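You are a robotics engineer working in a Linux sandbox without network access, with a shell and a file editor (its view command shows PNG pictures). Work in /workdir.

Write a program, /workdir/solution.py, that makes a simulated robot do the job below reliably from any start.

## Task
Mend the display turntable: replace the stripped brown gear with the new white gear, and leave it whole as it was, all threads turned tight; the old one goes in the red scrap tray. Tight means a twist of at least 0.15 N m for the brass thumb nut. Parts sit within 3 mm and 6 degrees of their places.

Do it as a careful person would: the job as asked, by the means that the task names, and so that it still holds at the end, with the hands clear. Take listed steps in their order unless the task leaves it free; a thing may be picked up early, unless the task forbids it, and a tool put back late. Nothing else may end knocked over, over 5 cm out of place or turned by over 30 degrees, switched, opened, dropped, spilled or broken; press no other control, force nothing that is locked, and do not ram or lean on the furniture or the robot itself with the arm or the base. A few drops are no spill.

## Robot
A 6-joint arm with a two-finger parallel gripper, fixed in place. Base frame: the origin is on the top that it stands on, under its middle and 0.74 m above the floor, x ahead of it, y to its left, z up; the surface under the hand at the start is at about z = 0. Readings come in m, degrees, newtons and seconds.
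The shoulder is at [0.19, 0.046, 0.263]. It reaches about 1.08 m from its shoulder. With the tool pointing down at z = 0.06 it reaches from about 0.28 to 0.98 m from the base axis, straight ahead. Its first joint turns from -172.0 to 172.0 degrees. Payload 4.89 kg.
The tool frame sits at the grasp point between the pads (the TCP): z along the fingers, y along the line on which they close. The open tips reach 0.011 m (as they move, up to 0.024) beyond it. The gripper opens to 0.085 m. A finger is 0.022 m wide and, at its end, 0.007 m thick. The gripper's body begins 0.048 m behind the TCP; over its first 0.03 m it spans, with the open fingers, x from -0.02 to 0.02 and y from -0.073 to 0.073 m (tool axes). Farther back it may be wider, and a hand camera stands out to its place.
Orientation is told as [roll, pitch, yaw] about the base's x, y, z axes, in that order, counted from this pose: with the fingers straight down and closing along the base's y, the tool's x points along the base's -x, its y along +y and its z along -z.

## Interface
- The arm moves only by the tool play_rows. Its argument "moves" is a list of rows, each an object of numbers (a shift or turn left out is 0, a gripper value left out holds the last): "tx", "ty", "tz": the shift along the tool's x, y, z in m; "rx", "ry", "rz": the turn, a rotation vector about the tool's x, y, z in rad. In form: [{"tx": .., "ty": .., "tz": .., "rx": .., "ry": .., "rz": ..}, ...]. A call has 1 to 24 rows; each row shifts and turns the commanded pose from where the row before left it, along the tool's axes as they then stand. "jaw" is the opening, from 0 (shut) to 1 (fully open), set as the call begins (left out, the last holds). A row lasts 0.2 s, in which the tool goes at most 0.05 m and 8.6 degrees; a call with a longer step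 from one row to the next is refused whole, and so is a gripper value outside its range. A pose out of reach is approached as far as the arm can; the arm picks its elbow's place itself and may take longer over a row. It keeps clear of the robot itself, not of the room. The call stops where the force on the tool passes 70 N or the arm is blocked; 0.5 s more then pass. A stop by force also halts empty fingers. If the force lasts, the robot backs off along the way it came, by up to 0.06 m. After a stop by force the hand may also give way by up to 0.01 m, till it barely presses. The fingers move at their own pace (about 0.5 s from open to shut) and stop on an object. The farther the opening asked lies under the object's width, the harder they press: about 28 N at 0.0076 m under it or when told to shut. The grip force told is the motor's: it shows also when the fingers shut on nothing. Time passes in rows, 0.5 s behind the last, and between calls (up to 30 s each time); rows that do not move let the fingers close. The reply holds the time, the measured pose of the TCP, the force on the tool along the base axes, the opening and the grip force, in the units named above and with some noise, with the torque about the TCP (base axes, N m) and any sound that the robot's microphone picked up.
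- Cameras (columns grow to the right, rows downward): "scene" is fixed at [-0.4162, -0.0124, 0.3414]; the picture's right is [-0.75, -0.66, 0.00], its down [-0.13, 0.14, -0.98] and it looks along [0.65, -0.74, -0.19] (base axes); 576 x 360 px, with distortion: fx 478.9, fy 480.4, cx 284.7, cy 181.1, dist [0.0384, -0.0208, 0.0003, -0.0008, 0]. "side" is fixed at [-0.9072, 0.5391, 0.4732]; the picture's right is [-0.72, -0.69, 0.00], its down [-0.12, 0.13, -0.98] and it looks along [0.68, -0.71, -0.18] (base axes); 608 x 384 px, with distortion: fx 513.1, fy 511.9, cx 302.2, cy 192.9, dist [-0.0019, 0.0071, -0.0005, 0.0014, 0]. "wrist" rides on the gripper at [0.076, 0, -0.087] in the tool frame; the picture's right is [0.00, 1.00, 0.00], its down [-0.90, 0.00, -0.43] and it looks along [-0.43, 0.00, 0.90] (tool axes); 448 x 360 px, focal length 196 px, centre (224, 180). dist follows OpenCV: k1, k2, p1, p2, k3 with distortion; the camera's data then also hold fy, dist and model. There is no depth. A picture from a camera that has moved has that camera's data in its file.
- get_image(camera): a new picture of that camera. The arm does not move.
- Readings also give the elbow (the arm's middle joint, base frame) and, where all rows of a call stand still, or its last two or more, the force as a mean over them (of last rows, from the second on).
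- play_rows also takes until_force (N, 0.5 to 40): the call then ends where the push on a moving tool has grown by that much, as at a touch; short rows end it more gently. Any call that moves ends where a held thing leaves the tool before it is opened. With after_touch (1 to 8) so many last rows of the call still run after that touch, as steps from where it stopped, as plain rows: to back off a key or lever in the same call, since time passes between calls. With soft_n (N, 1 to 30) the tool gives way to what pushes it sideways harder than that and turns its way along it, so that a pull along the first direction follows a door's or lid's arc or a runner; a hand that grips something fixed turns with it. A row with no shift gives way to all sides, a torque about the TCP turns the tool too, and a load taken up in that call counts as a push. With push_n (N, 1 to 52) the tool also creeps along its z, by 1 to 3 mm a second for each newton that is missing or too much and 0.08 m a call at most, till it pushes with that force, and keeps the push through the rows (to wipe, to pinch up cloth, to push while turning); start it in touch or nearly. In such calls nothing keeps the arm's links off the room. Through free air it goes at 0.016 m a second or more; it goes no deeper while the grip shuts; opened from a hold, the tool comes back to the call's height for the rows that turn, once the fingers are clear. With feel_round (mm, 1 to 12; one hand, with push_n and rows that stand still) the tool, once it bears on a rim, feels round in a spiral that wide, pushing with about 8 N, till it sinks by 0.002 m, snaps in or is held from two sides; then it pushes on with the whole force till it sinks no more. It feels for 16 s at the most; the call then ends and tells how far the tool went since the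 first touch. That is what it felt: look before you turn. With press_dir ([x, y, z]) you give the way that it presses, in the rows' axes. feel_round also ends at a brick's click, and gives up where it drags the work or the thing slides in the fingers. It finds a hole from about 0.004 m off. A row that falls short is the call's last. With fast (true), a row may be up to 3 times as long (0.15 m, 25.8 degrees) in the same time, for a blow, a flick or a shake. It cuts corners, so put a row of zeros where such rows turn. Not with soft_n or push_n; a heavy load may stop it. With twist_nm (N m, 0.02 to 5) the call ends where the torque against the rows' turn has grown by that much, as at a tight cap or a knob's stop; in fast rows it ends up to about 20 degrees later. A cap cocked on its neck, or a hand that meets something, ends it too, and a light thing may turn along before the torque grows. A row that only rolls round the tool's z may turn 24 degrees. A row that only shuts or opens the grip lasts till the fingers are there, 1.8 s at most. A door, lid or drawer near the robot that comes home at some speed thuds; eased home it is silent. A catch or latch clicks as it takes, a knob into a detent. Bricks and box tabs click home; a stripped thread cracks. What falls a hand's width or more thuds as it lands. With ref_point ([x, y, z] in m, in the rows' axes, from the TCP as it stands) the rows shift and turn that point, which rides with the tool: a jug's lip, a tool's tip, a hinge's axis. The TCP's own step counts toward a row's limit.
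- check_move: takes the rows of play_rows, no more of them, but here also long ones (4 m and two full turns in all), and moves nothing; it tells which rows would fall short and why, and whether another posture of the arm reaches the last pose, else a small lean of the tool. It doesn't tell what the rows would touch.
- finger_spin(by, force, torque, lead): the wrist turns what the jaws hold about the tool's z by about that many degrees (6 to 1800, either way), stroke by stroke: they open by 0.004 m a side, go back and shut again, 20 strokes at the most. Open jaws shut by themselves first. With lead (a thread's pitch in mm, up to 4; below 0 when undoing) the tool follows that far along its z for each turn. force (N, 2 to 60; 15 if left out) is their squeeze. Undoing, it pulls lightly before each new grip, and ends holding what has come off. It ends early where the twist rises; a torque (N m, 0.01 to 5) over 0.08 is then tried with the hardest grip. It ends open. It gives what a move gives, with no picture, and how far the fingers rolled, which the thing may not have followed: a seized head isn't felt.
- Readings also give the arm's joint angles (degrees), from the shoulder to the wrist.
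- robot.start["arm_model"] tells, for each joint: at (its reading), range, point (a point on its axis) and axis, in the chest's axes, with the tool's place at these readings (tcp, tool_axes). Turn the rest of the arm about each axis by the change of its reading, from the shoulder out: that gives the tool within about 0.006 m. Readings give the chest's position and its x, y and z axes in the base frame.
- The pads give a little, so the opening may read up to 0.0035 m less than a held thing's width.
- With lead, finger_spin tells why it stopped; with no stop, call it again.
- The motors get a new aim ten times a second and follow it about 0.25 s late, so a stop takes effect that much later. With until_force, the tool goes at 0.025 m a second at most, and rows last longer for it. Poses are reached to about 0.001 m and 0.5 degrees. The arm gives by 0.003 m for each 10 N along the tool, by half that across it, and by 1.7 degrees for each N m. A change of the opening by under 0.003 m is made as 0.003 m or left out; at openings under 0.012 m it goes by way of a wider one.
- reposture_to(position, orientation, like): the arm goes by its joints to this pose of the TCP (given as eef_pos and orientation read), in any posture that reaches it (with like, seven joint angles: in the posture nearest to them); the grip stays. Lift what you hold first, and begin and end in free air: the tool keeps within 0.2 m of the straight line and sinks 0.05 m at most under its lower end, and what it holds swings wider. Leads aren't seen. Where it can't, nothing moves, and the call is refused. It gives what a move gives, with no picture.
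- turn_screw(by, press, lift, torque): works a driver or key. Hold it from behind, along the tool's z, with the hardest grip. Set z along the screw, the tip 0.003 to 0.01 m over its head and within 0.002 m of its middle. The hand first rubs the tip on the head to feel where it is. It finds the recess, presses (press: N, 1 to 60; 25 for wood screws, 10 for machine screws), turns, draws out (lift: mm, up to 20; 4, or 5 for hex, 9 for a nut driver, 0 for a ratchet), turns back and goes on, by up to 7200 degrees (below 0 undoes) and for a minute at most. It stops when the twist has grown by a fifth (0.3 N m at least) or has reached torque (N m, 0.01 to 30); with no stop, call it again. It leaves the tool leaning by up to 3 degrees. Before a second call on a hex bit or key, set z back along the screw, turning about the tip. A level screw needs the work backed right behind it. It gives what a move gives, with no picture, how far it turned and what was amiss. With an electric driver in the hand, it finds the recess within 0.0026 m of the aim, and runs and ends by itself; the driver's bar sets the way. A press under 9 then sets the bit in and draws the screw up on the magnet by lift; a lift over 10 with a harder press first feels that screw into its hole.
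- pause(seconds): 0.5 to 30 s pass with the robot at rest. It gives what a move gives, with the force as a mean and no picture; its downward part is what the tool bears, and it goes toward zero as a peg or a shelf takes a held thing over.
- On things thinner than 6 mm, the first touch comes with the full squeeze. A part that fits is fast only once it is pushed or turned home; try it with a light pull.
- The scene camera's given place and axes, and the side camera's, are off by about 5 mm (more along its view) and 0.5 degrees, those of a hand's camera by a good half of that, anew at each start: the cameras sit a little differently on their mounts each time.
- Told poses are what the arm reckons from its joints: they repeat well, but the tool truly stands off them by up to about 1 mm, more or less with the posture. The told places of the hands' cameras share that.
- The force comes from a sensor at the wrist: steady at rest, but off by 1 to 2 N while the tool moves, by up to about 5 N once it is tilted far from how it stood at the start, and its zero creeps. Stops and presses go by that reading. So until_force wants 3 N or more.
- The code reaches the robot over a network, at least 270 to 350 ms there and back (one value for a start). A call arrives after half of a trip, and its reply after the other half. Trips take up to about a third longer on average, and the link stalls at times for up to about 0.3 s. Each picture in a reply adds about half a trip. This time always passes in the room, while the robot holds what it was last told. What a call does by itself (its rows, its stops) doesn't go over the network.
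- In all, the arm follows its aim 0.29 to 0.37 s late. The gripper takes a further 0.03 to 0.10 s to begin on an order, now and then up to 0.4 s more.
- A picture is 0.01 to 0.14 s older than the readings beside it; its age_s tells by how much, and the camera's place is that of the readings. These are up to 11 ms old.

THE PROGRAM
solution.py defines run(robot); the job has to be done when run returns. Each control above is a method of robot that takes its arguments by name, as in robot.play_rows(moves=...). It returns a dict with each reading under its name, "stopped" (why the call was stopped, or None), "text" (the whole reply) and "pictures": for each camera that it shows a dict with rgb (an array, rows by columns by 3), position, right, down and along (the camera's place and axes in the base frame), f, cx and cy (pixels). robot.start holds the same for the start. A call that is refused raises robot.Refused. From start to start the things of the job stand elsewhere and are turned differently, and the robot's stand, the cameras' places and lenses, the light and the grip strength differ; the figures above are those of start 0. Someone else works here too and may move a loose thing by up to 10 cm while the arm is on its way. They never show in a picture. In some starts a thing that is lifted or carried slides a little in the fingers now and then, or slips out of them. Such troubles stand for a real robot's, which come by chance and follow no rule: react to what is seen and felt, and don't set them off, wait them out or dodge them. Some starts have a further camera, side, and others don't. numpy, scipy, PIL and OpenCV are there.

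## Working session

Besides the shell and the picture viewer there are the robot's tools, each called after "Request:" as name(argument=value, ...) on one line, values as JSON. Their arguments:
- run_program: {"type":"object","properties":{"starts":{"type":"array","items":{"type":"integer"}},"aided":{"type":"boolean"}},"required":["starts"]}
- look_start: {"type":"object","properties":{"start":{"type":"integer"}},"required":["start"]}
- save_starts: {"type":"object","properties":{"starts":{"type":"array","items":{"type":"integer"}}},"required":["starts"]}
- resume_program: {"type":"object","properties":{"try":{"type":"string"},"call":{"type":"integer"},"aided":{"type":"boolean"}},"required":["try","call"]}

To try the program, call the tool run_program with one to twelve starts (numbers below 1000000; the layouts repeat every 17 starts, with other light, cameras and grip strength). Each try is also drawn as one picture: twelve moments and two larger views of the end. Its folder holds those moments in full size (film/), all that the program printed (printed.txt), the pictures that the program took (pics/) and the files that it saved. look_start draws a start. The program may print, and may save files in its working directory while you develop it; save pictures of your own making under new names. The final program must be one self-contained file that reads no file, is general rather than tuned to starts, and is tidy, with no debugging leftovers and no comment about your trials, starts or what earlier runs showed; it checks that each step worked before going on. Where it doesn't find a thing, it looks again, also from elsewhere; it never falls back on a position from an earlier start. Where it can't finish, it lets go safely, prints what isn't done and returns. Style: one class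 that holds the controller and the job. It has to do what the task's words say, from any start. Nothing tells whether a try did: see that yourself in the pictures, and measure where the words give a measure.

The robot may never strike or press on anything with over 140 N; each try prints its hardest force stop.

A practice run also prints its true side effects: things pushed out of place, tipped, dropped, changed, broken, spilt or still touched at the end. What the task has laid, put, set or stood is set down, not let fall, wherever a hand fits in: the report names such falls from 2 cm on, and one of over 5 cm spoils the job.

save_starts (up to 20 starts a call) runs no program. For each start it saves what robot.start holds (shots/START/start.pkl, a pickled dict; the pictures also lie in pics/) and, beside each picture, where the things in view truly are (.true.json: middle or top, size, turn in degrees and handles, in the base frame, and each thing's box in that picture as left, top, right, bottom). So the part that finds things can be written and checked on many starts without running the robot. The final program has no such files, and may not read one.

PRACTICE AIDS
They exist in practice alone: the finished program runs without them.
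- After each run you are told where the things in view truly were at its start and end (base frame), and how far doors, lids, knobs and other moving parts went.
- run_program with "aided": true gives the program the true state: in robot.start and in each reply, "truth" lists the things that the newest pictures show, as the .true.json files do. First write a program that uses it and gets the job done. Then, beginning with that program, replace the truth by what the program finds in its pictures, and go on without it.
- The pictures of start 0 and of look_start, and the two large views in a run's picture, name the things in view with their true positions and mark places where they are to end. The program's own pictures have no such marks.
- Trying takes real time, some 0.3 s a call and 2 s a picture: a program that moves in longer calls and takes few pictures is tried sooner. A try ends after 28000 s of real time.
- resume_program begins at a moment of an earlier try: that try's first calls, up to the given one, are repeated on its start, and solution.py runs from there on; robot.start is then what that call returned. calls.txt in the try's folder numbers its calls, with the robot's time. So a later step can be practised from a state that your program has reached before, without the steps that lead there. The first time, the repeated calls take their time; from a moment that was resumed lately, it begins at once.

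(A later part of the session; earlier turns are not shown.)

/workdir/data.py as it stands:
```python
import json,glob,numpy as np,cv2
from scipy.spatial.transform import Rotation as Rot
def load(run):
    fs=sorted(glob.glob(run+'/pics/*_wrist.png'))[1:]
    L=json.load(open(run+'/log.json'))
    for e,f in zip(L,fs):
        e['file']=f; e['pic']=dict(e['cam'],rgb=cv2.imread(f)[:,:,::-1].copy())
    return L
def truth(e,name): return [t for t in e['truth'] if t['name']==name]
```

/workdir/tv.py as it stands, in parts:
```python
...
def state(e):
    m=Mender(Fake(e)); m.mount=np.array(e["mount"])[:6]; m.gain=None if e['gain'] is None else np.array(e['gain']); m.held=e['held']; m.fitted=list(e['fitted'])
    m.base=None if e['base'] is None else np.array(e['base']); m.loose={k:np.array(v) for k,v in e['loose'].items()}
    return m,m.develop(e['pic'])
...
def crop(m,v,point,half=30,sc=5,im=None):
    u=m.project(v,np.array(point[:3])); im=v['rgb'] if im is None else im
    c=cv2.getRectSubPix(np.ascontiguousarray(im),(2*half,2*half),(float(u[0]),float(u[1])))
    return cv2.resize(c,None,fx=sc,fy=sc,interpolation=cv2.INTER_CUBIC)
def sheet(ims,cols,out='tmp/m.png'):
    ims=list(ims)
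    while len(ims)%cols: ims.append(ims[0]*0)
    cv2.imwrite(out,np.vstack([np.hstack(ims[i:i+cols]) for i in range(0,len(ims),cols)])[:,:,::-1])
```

```bash
cd /workdir && cat > t1.py <<'EOF'
from tv import *
import pickle
R=pickle.load(open('tmp/R.pkl','rb')); L=R['016_start19']; ims=[]
for i in (14,15,16,29,30,31):
    e=L[i]; m,v=state(e); ts=[t for t in truth(e,'brass thumb nut') if t['tilt']>90]
    if ts: ims.append(crop(m,v,ts[0]['centre'],25,6)); print(i,e['tag'],e['p'],ts[0])
for n in ('white spindle cap','new white gear','stripped brown gear','turntable platter','red gear bridge'):
    print([t for e in L for t in truth(e,n)][0])
e=[e for e in L if e['step']=='take_off brown gear' and e['tag'].startswith('hover')][0]; m,v=state(e); ims.append(crop(m,v,truth(e,'stripped brown gear')[0]['centre'],37,4)[:300,:300]); ims[-1]=cv2.resize(ims[-1],(300,300))
for e in [e for e in L if e['step']=='put_on near nut' and truth(e,'stripped brown gear') and truth(e,'stripped brown gear')[0]['centre'][2]<.02][:3]:
    m,v=state(e); ims.append(crop(m,v,truth(e,'stripped brown gear')[0]['centre'],25,6))
sheet(ims,5)
EOF
python3 t1.py | cut -c1-330
```

```text
14 lookout/lookouts/guesses/find [0.2958, -0.6881, 0.3708] {'name': 'brass thumb nut', 'centre': [0.162, -0.707, 0.007], 'size': [0.025, 0.025, 0.014], 'yaw': -75.0, 'tilt': 180, 'foot_top_z': [0.0, 0.014]}
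15 inspect/find/pick_up [0.225, -0.6973, 0.1561] {'name': 'brass thumb nut', 'centre': [0.162, -0.707, 0.007], 'size': [0.025, 0.025, 0.014], 'yaw': -75.0, 'tilt': 180, 'foot_top_z': [0.0, 0.014]}
16 inspect/pick_up/take_off [0.2203, -0.6955, 0.1008] {'name': 'brass thumb nut', 'centre': [0.162, -0.707, 0.007], 'size': [0.025, 0.025, 0.014], 'yaw': -75.0, 'tilt': 180, 'foot_top_z': [0.0, 0.014]}
29 inspect/pick_up/put_on [0.1507, -0.7908, 0.1] {'name': 'brass thumb nut', 'centre': [0.202, -0.836, 0.007], 'size': [0.025, 0.025, 0.014], 'yaw': -128.0, 'tilt': 180, 'foot_top_z': [0.0, 0.014]}
30 hover/offer [0.3454, -0.7436, 0.1549] {'name': 'brass thumb nut', 'centre': [0.202, -0.836, 0.007], 'size': [0.025, 0.025, 0.014], 'yaw': -128.0, 'tilt': 180, 'foot_top_z': [0.0, 0.014]}
31 inspect/find/pick_up [0.2417, -0.8794, 0.1557] {'name': 'brass thumb nut', 'centre': [0.202, -0.836, 0.007], 'size': [0.025, 0.025, 0.014], 'yaw': -128.0, 'tilt': 180, 'foot_top_z': [0.0, 0.014]}
{'name': 'white spindle cap', 'centre': [0.283, -0.677, 0.106], 'size': [0.02, 0.02, 0.017], 'yaw': -49.0, 'tilt': 0, 'foot_top_z': [0.097, 0.114]}
{'name': 'new white gear', 'centre': [0.303, -0.389, 0.014], 'size': [0.039, 0.039, 0.021], 'yaw': -37.0, 'tilt': 0, 'foot_top_z': [0.004, 0.025]}
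{'name': 'stripped brown gear', 'centre': [0.318, -0.714, 0.039], 'size': [0.039, 0.036, 0.021], 'yaw': -49.0, 'tilt': 0, 'foot_top_z': [0.029, 0.05]}
{'name': 'turntable platter', 'centre': [0.283, -0.677, 0.087], 'size': [0.129, 0.129, 0.018], 'yaw': -49.0, 'tilt': 0, 'foot_top_z': [0.078, 0.096]}
{'name': 'red gear bridge', 'centre': [0.294, -0.689, 0.061], 'size': [0.176, 0.038, 0.02], 'yaw': -49.0, 'tilt': 0, 'foot_top_z': [0.051, 0.071]}
```

View /workdir/tmp/m.png

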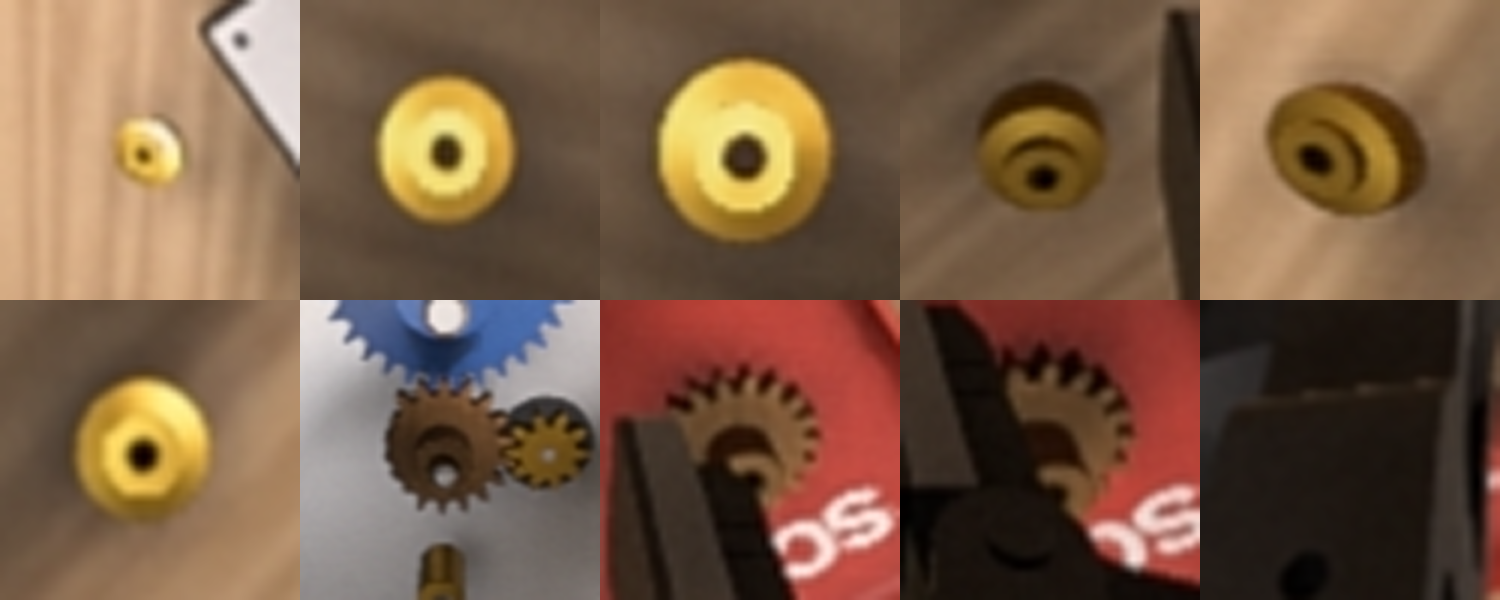

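```bash
cd /workdir; ls; wc -l core.py dev.py
```

```text
ana.py
body.py
bundle.py
core.py
data.py
dev.py
ed.py
lib.py
mk.sh
mont.py
pics
rect.py
runs
shots
solution.py
start0
t1.py
t2.py
t3.py
t4.py
t5.py
t6.py
t7.py
t8.py
t9.py
td.py
tmp
tr.sh
tv.py
zoom.py
  784 core.py
   53 dev.py
  837 total
```

```bash
cd /workdir; sed -n 1,400p core.py
```

```text
"""Mends the display turntable: the stripped brown gear is swapped for the new white one.

Lengths are in metres, angles in degrees. A pose is (x, y, z, yaw) of a part's bottom centre.
"""
from collections import namedtuple

import cv2
import numpy as np
from scipy.ndimage import map_coordinates
from scipy.spatial.transform import Rotation

# An upright disc (radius r) or slab (half sides hx, hy) from z0 to z1. Its outline shows as a step
# in the colour cue, higher inside for sign 1 and spread over the width soft. Without a cue it only
# hides other outlines.
Solid = namedtuple("Solid", "x y z0 z1 r hx hy cue sign soft", defaults=(0, 0, 0, None, 1, 0))
# blob: the solid by which it is spotted. size: the radius that it takes up round each x of its spine.
# width: the opening when it is held. grip: x and z of the TCP on it. seat: its x and z on the
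# turntable. entry: the z of its bottom where it meets the top of its pin.
Part = namedtuple("Part", "solids blob size width grip seat entry spine", defaults=(None,) * 4 + ((0,),))

SPINDLE, PIN, STUD = -0.016, 0.0345, 0.0738
BASE = [Solid(0, 0, 0.0285, 0.0285, hx=0.0916, hy=0.0607, cue="light"),
        Solid(0.0348, 0.0284, 0.0285, 0.0285, 0.0141, cue="light", sign=-1),
        *[Solid(x, y, 0.0295, 0.0295, 0.0027, cue="light", sign=-1)
          for x in (-0.0836, 0.0836) for y in (-0.0528, 0.0528)],
        *[Solid(x, 0, 0.0285, 0.072, 0.005) for x in (-STUD, STUD)],
        Solid(SPINDLE, 0, 0.029, 0.037, 0.034), Solid(SPINDLE, 0, 0.037, 0.078, 0.011),
        Solid(SPINDLE, 0, 0.078, 0.107, 0.004), Solid(PIN, 0, 0.029, 0.037, 0.02)]
NUT = Part([Solid(0, 0, 0.014, 0.014, 0.0123, cue="shiny"),
            Solid(0, 0, 0.014, 0.014, 0.0033, cue="light", sign=-1), Solid(0, 0, 0, 0.014, 0.0123)],
           Solid(0, 0, 0.01, 0.01, 0.0125, cue="shiny"), 0.013, 0.0248, (0, 0.028), None, 0.072)
GEAR = Part([Solid(0, 0, 0.008, 0.008, 0.0175, cue="pale", soft=0.004),
             Solid(0, 0, 0.021, 0.021, 0.003, cue="light", sign=-1), Solid(0, 0, 0.008, 0.021, 0.006)],
            Solid(0, 0, 0.01, 0.01, 0.0175, cue="white"), 0.02, 0.0155, (0, 0.0345), (PIN, 0.029), 0.06)
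PARTS = {
    "cap": Part([Solid(0, 0, 0.016, 0.016, 0.0093, cue="pale", soft=0.002), Solid(0, 0, 0, 0.017, 0.01)],
                Solid(0, 0, 0.014, 0.014, 0.009, cue="white"),
                0.01, 0.0193, (0, 0.0255), (SPINDLE, 0.097), 0.107),
    "platter": Part([Solid(0, 0, 0.006, 0.006, 0.0617, cue="light", sign=-1),
                     Solid(0, 0, 0.018, 0.018, 0.0157, cue="light"), Solid(0, 0, 0, 0.005, 0.0645)],
                    Solid(0, 0, 0.006, 0.006, 0.0617, cue="dark"),
                    0.065, 0.031, (0, 0.032), (SPINDLE, 0.078), 0.107),
    "near nut": NUT._replace(seat=(-STUD, 0.059)),
    "far nut": NUT._replace(seat=(STUD, 0.059)),
    "bridge": Part([Solid(0, 0, 0.004, 0.008, hx=0.0882, hy=0.019, cue="red"),
                    *[Solid(x, 0, 0.008, 0.008, r, cue="red", sign=-1)
                      for x, r in ((-STUD, 0.0036), (SPINDLE, 0.0118), (PIN, 0.0031), (STUD, 0.0036))],
                    Solid(0.05, 0, 0.008, 0.02, hx=0.006, hy=0.006)],
                   Solid(0, 0, 0.007, 0.007, hx=0.088, hy=0.019, cue="red"),
                   0.025, 0.0382, (0.01, 0.024), (0, 0.051), 0.078, (-0.07, 0, 0.07)),
    "brown gear": GEAR._replace(solids=[Solid(0, 0, 0, 0.008, 0.02), Solid(0, 0, 0.008, 0.021, 0.0075)]),
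    "white gear": GEAR,
    "turntable": Part(BASE, Solid(0, 0, 0.04, 0.04, hx=0.1, hy=0.07, cue="white"), 0.12),
    "scrap tray": Part([Solid(0, 0, 0.022, 0.022, hx=0.064, hy=0.064, cue="red")],
                       Solid(0, 0, 0.015, 0.015, hx=0.062, hy=0.062, cue="red"), 0.09),
}
TRAY_FLOOR = 0.004
PITCH = 0.001                             # of the thumb nuts' thread
TIGHT = 0.28                              # N m, well over the 0.15 asked for
CARRY, LOOKOUT = 0.155, 0.37              # TCP heights that clear the turntable, and all on the table
CELL, CELLS = 0.005, 520                  # the map of bare table, centred on the robot
DOWN = np.diag([-1.0, 1.0, -1.0])         # the tool's axes at yaw 0
UP = np.array([0.0, 0.0, 1.0])
WOOD = np.array([1.18, 1.0, 0.77])        # the table's hue in white light
MOUNT_SPREAD = np.array([0.002, 0.002, 0.006, 0.006, 0.006, 0.006])


def spin(yaw):
    return Rotation.from_euler("z", yaw, degrees=True).as_matrix()


def place(pose, points):
    """Points given in a part's frame, in the robot's base frame."""
    return np.asarray(points, float) @ spin(pose[3]).T + pose[:3]


def wrap(angle):
    return (angle + 180) % 360 - 180


def apart(a, b):
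    return np.linalg.norm(np.asarray(a)[..., :2] - np.asarray(b)[..., :2], axis=-1)


def inside(solid, xy):
    """How far points lie inside a solid's footprint (negative outside)."""
    d = np.abs(xy - [solid.x, solid.y]) - [solid.hx, solid.hy]
    return solid.r - np.linalg.norm(np.maximum(d, 0), axis=-1) - np.minimum(d.max(-1), 0)


def outline(solid):
    """Points round a solid's footprint, and the outward normal at each."""
    if solid.r:
        turns = np.linspace(0, 2 * np.pi, max(16, int(solid.r * 3000)), endpoint=False)
        normals = np.c_[np.cos(turns), np.sin(turns)]
        return solid.r * normals + [solid.x, solid.y], normals
    half, points, normals = np.array([solid.hx, solid.hy]), [], []
    for normal in np.array([(1.0, 0), (-1, 0), (0, 1), (0, -1)]):
        along = np.abs(normal[::-1]) * half
        shares = np.linspace(-0.88, 0.88, int(150 * along.sum() ** 0.5))
        points.append(normal * half + shares[:, None] * along)
        normals.append(np.tile(normal, (len(shares), 1)))
    return np.vstack(points) + [solid.x, solid.y], np.vstack(normals)


class Mender:
    """The controller and the job. A step that fails raises RuntimeError, and is tried again."""

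    def __init__(self, robot):
        self.robot = robot
        self.mount = np.zeros(6)   # the hand camera's shift and turn on its mount
        self.gain = None           # white balance
        self.bare = np.zeros((CELLS, CELLS), np.uint8)
        self.base = None           # the turntable's pose
        self.fitted = ["brown gear", "bridge", "near nut", "far nut", "platter", "cap"]
        self.loose = {}            # the pose at which each loose thing was last seen
        self.held = None
        self.offset = np.zeros(3)  # of the held part from its proper grip: ahead, left and yaw
        self.read(robot.start)
        self.take_measured_as_aim()

    # ---- moving ----

    def read(self, reply):
        self.reply = reply
        self.pos = np.array(reply["eef_pos"])
        self.axes = Rotation.from_euler("xyz", reply["orientation"], degrees=True).as_matrix() @ DOWN
        self.opening = reply["opening"]

    def take_measured_as_aim(self):
        joints, yaw = self.reply["joint angles"], self.reply["orientation"][2]
        self.aim, self.aim_axes = self.pos, self.axes
        self.yaw = joints[0] - joints[-1] + wrap(yaw - joints[0] + joints[-1])

    @staticmethod
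    def facing(point):
        """The yaw at which the wrist is in the middle of its range over a point."""
        return np.degrees(np.arctan2(point[1], point[0])) - 15

    def unwrap(self, yaw, point):
        return self.facing(point) + wrap(yaw - self.facing(point))

    def rows(self, start, axes, to, goal_axes, count):
        """Equal rows from one pose to another."""
        turn = Rotation.from_matrix(axes.T @ goal_axes).as_rotvec() / count
        shifts = [(axes @ Rotation.from_rotvec(i * turn).as_matrix()).T @ (to - start) / count for i in range(count)]
        return [dict(zip(("tx", "ty", "tz", "rx", "ry", "rz"), map(float, (*shift, *turn)))) for shift in shifts]

    def play(self, rows, **how):
        """Plays rows and gives why they stopped early, if they did."""
        for first in range(0, len(rows), 24):
            self.read(self.robot.play_rows(moves=rows[first:first + 24], **how))
            if self.reply["stopped"]:
                break
        if self.held and self.opening < PARTS[self.held].width - 0.005 or "left the tool" in self.reply["text"]:
            self.take_measured_as_aim()
            name, self.held = self.held, None
            raise RuntimeError(f"the {name} slipped out of the fingers")
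        return self.reply["stopped"]

    def move(self, to, yaw=None, lean=(0, 0, 0), step=0.04, trust=0.25, must=True, **how):
        """Moves in a straight line, fingers down but for the lean; gives whether until_force stopped it.

        Rows start from the commanded pose, which is tracked and drawn toward the measured one by trust.
        """
        to, yaw = np.array(to, float), self.yaw if yaw is None else yaw
        goal_axes = Rotation.from_rotvec(lean, degrees=True).as_matrix() @ spin(yaw) @ DOWN
        if abs(yaw - self.yaw) > 150:
            self.move((self.aim + to) / 2, (self.yaw + yaw) / 2, lean, step, trust, must, **how)
        start = self.aim
        angle = np.degrees(Rotation.from_matrix(self.aim_axes.T @ goal_axes).magnitude())
        count = int(max(np.linalg.norm(to - start) / step, angle / 8)) + 1
        stopped = self.play(self.rows(start, self.aim_axes, to, goal_axes, count), **how)
        self.aim, self.aim_axes, self.yaw = to, goal_axes, yaw
        if stopped and "as much as was asked" in stopped:
            self.aim = start + (to - start) * ((self.pos - start) @ (to - start)) / ((to - start) @ (to - start))
            return True
        if stopped or np.linalg.norm(self.pos - to) > 0.006:
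            self.take_measured_as_aim()
            if must or stopped and "reach" not in stopped:
                raise RuntimeError(f"the arm did not get to {to.round(3)}: {stopped or 'out of reach'}")
        else:
            error = Rotation.from_matrix(goal_axes.T @ self.axes).as_rotvec()
            self.aim = to + trust * (self.pos - to)
            self.aim_axes = goal_axes @ Rotation.from_rotvec(trust * error).as_matrix()
        return False

    def level(self, z, **how):
        """Moves straight up or down."""
        return self.move((*self.aim[:2], z), **{"trust": 0, **how})

    def feel(self, z, force=4.0, step=0.002, **how):
        """Moves up or down until something is touched; gives whether it was."""
        return self.level(z, step=step, until_force=force, **how)

    def travel(self, to, yaw, z=CARRY, **how):
        """Goes over a point at height z, rising clear of the turntable first."""
        clear = max(CARRY, min(z, self.aim[2]))
        if self.aim[2] < clear - 0.01:
            self.level(clear)
        self.move((*to[:2], max(z, CARRY)), yaw, **how)
        if z < CARRY:
            self.move((*to[:2], z), **how)

    def jaws(self, opening):
        self.play([{}], jaw=min(opening / 0.085, 1.0))

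    def reaches(self, points, yaw, lean=(0, 0, 0)):
        axes = Rotation.from_rotvec(lean, degrees=True).as_matrix() @ spin(yaw) @ DOWN
        rows = self.rows(self.aim, self.aim_axes, np.array(points[0]), axes, 1)
        for start, to in zip(points, points[1:]):
            rows += self.rows(np.array(start), axes, np.array(to), axes, 1)
        return "short by" not in self.robot.check_move(moves=rows)["text"]

    # ---- seeing ----

    def look(self):
        return self.develop(self.robot.get_image(camera="wrist")["pictures"]["wrist"])

    def develop(self, picture):
        """A view: the picture's camera and colour cues, and the pixels that the hand leaves free."""
        rgb = picture["rgb"].astype(np.float32)
        if self.gain is None:
            hue = rgb / (rgb[..., 1:2] + 1)
            wood = (np.abs(hue - WOOD) < (0.2, 0.1, 0.1)).all(-1) & (hue[..., 0] > 1.1)
            wood &= (rgb[..., 1] > 90) & (rgb[..., 0] < 245)
            self.gain = WOOD / np.median(hue[wood], axis=0) if wood.sum() > 2000 else np.ones(3)
        r, g, b = cv2.split(cv2.GaussianBlur(rgb * self.gain.astype(np.float32), (0, 0), 0.6))
        light = (r + g + b) / 3
        white = np.minimum((b - 0.62 * r) / 0.38, (r - 0.6 * b) / 0.4)
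        brass = 1.6 * g - 0.5 * r - 1.3 * b
        view = dict(picture, light=light, white=white, pale=(light + white) / 2, red=r - 2 * g + b,
                    brass=brass, shiny=np.maximum(brass, 3 * (g - 0.85 * r - np.maximum(b - r, 0))),
                    dark=white * np.clip((170 - light) / 60, 0, 1),
                    wood=(r > 1.07 * g) & (r < 1.4 * g) & (b > 0.55 * g) & (b < 0.86 * g) & (g > 25),
                    blue=b - r > 0.35 * light, free=np.ones(light.shape, np.float32))
        inner, tip = self.opening / 2, 0.025 - 1.8 * self.opening ** 2
        for side in (-1, 1):
            pad = [(x, side * y, z) for x in (-0.011, 0.011) for y in (inner, inner + 0.008) for z in (tip, tip - 0.038)]
            joint = [(x, side * y, tip - z) for x in (-0.012, 0.012) for y in (inner + 0.002, inner + 0.02)
                     for z in (0.034, 0.05)]
            body = [(x, side * y, -0.055) for x in (-0.018, 0.018) for y in (-0.01, 0.068)]
            for corners in (pad, pad[1::2] + joint, joint + body[1::2], body):
                self.blank(view, np.array(corners) @ self.axes.T + self.pos)
        view["free"][297:] = 0
        return view

    def blank(self, view, corners):
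        hull = cv2.convexHull(self.project(view, corners).round().astype(np.int32))
        cv2.fillConvexPoly(view["free"], hull, 0)
        cv2.polylines(view["free"], [hull], True, 0, 3)

    def past_held(self, view):
        """The view without the pixels that the held part may hide."""
        view = dict(view, free=view["free"].copy())
        for solid in PARTS[self.held].solids if self.held else []:
            xy, normals = outline(solid._replace(r=solid.r + 0.004))
            self.blank(view, place(self.in_hand(), [(*p, z) for p in xy for z in (solid.z0 - 0.003, solid.z1)]))
        return view

    def camera(self, view):
        axes = np.array([view["right"], view["down"], view["along"]]).T
        return view["position"] + axes @ self.mount[:3], axes @ Rotation.from_rotvec(self.mount[3:]).as_matrix()

    def project(self, view, points):
        eye, axes = self.camera(view)
        q = (points - eye) @ axes
        return view["f"] * q[..., :2] / np.maximum(q[..., 2:], 1e-3) + (view["cx"] - 0.5, view["cy"] - 0.5)

    @staticmethod
    def sample(image, pixels):
        return map_coordinates(image, [pixels[..., 1], pixels[..., 0]], order=1)

    def edges(self, view, solids, pose, reach):
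        """Seeks the solids' visible outlines within reach pixels of where the pose puts them.

        Gives a row per outline point: the point, its pixel as found, the edge's normal (shorter where
        it is soft), how clear it is, the side to which glare shifts it and its share of the solid.
        """
        eye = (self.camera(view)[0] - pose[:3]) @ spin(pose[3])
        offsets = np.arange(-reach - 0.25, reach + 0.3, 0.25)
        rows = [np.zeros((0, 10))]
        for solid in (s for s in solids if s.cue):
            xy, normals = outline(solid)
            z = np.where(((eye[:2] - xy) * normals).sum(1) > 0, solid.z0, solid.z1)
            points = np.c_[xy, z]
            pixels = self.project(view, place(pose, points))
            seen = self.sample(view["free"], pixels) > 0.99
            for other in solids:
                if other is not solid and other.z1 > max(other.z0, solid.z0 + 0.002):
                    rise = (np.linspace(other.z0, other.z1, 6)[:, None] - z) / (eye[2] - z)
                    seen &= ~((rise > 0) & (inside(other, xy + rise[..., None] * (eye[:2] - xy)) > -0.002)).any(0)
            if not seen.any():
                continue
            points, normals, pixels = points[seen], normals[seen], pixels[seen]
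            ahead = points + 0.001 * np.c_[-normals[:, 1], normals[:, 0], np.zeros(len(points))]
            along = self.project(view, place(pose, ahead)) - pixels
            scale = np.linalg.norm(along, axis=1)[:, None]
            across = along[:, ::-1] * (-1, 1) / scale
            soft = np.maximum(1.5, 1000 * solid.soft * scale)
            lines = np.array([(pixels + share * soft * along / scale)[:, None] + offsets[:, None] * across[:, None]
                              for share in np.linspace(-0.6, 0.6, 5)])
            inner, outer = (self.sample(view[solid.cue], lines + (side * soft * across)[:, None]).mean(0)
                            for side in (-0.5, 0.5))
            step = solid.sign * (inner - outer) / (self.sample(view["light"], lines[2]).mean(1)[:, None] + 20)
            peaks = (step[:, 1:-1] >= step[:, :-2]) & (step[:, 1:-1] >= step[:, 2:])
            best = (peaks * step[:, 1:-1] * np.exp(-0.5 * (offsets[1:-1] / reach) ** 2)).argmax(1)
            each = np.arange(len(points))
            before, top, after = (step[each, best + i] for i in range(3))
            bend = np.minimum(before - 2 * top + after, -1e-6)
            shift = offsets[best + 1] + 0.125 * np.clip((before - after) / bend, -1, 1)
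            weight = np.minimum(top / 0.3, 1) * (top > 0.06) * peaks[each, best]
            extras = np.full((len(points), 2), (solid.sign * (solid.cue != "red"), 1 / len(xy)))
            rows.append(np.c_[points, pixels + shift[:, None] * across, across * 1.5 / soft, weight, extras])
        return np.vstack(rows)

    def fit(self, solids, pose, views, free=(0, 1, 3), reaches=(6, 3, 1.5, 1.5), calibrate=False):
        """Fits the free members of a pose, and if asked the camera's mount, to the outlines in the views.

        Gives the pose and the share of the outlines that was found in place.
        """
        pose, free = np.array(pose, float), list(free)
        start, spread = pose[free], np.array([0.05, 0.05, 0.05, 50])[free]

        def misses(x, found):
            pose[free] = start + x[:len(free)] * spread
            if calibrate:
                self.mount = x[-6:] * MOUNT_SPREAD
            glare = 0.3 * x[len(free)]
            return np.concatenate([((self.project(view, place(pose, e[:, :3])) - e[:, 3:5]) * e[:, 5:7]).sum(1)
                                   + glare * e[:, 8] for view, e in zip(views, found)])

        x = np.append(np.zeros(len(free) + 1), self.mount / MOUNT_SPREAD if calibrate else [])
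        unit = np.eye(len(x))
        for reach in reaches:
            found = [self.edges(view, solids, pose, reach) for view in views]
            clear = np.concatenate([e[:, 7] for e in found])
            if np.count_nonzero(clear) < 8:
                return pose, 0.0
            slopes = np.array([misses(x + d, found) - misses(x - d, found) for d in 0.005 * unit]) / 0.01
            miss = misses(x, found)
            for scale in np.array([1, 0.5, 0.3, 0.2, 0.2]) * reach:
                weighted = slopes * clear ** 2 / (1 + (miss / scale) ** 2)
                x = x - np.linalg.solve(weighted @ slopes.T + unit, weighted @ miss + x)
                miss = misses(x, found)
        shares = np.concatenate([e[:, 9] for e in found])
        return pose, float(np.average((clear > 0) & (np.abs(miss) < 0.8), weights=shares))

    def solids(self, name):
        """A part's solids; for the turntable, with those of the parts that are on it."""
        solids = list(PARTS[name].solids)
        for other in self.fitted if name == "turntable" else []:
            (x, z), plain = PARTS[other].seat, other in ("bridge", "platter")
            solids += [s._replace(x=s.x + x, z0=s.z0 + z, z1=s.z1 + z, cue=s.cue if plain else None)
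                       for s in PARTS[other].solids]
        return solids

    def from_above(self, view, images, corner, count, cell, z):
        """The images resampled on a level grid, indexed by x then y, and where the view covers it."""
        steps = np.arange(count) * cell
        grid = np.stack(np.broadcast_arrays(corner[0] + steps[:, None], corner[1] + steps, z), -1)
        pixels = self.project(view, grid).astype(np.float32)
        seen = cv2.remap(view["free"], pixels, None, cv2.INTER_NEAREST)
        return [seen * cv2.remap(i.astype(np.float32), pixels, None, cv2.INTER_LINEAR) for i in images], seen

    def spots(self, view, name, z=0.0):
        """Poses at height z, with scores, at which a patch of the part's colour and shape stands out."""
        blob = PARTS[name].blob
        eye = self.camera(view)[0]
        half = 1.4 * eye[2]
        cell = max(min(blob.r + blob.hy, 0.03) / 6, half / 250)
        corner, count = eye[:2] - half, int(2 * half / cell)
        tint = np.clip(view[blob.cue] / (view["light"] + 20), 0, 0.6) / 0.6
        ground = view["wood"] | view["blue"] | (z > TRAY_FLOOR)
        (tint, ground), seen = self.from_above(view, [tint, ground], corner, count, cell, z + blob.z0)
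        gap = 0.004 + 0.05 * blob.z0 + 0.1 * blob.hy
        reach = int((blob.r + blob.hx + blob.hy / 2 + 3 * gap) / cell) + 1
        steps = np.arange(-reach, reach + 1) * cell
        grid = np.stack(np.broadcast_arrays(steps[:, None], steps), -1)

        def mean(image, kernel):
            return cv2.filter2D(image, -1, kernel / np.float32(kernel.sum()), borderType=cv2.BORDER_CONSTANT)

        yaws, scores = np.arange(0, 1 if blob.r else 90 if blob.hx == blob.hy else 180, 6), []
        for yaw in yaws:
            depth = inside(blob, grid @ spin(yaw)[:2, :2])
            band = (depth < -gap / 2) & (depth > -2.5 * gap)
            shown = np.maximum(mean(seen, band), 0.6)
            scores.append((mean(tint, depth > 0) - mean(tint, band) / shown) * mean(ground, band) / shown)
        score, turn = np.max(scores, 0), np.argmax(scores, 0)
        peaks = np.argwhere((score == cv2.dilate(score, np.ones((reach, reach)))) & (score > 0.2))
        return [(np.array([*(corner + cell * peak), z, yaws[turn[tuple(peak)]]]), float(score[tuple(peak)]))
                for peak in sorted(peaks, key=lambda peak: -score[tuple(peak)])[:4]]

    def recognise(self, view, name, near=None):
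        """The pose of a loose thing in a view, or None. Of look-alikes it is the one nearest to near."""
        part, view = PARTS[name], self.past_held(view)
        others = [pose for other, pose in self.loose.items() if PARTS[other].blob != part.blob]
        found = []
        for spot, score in self.spots(view, name):
```

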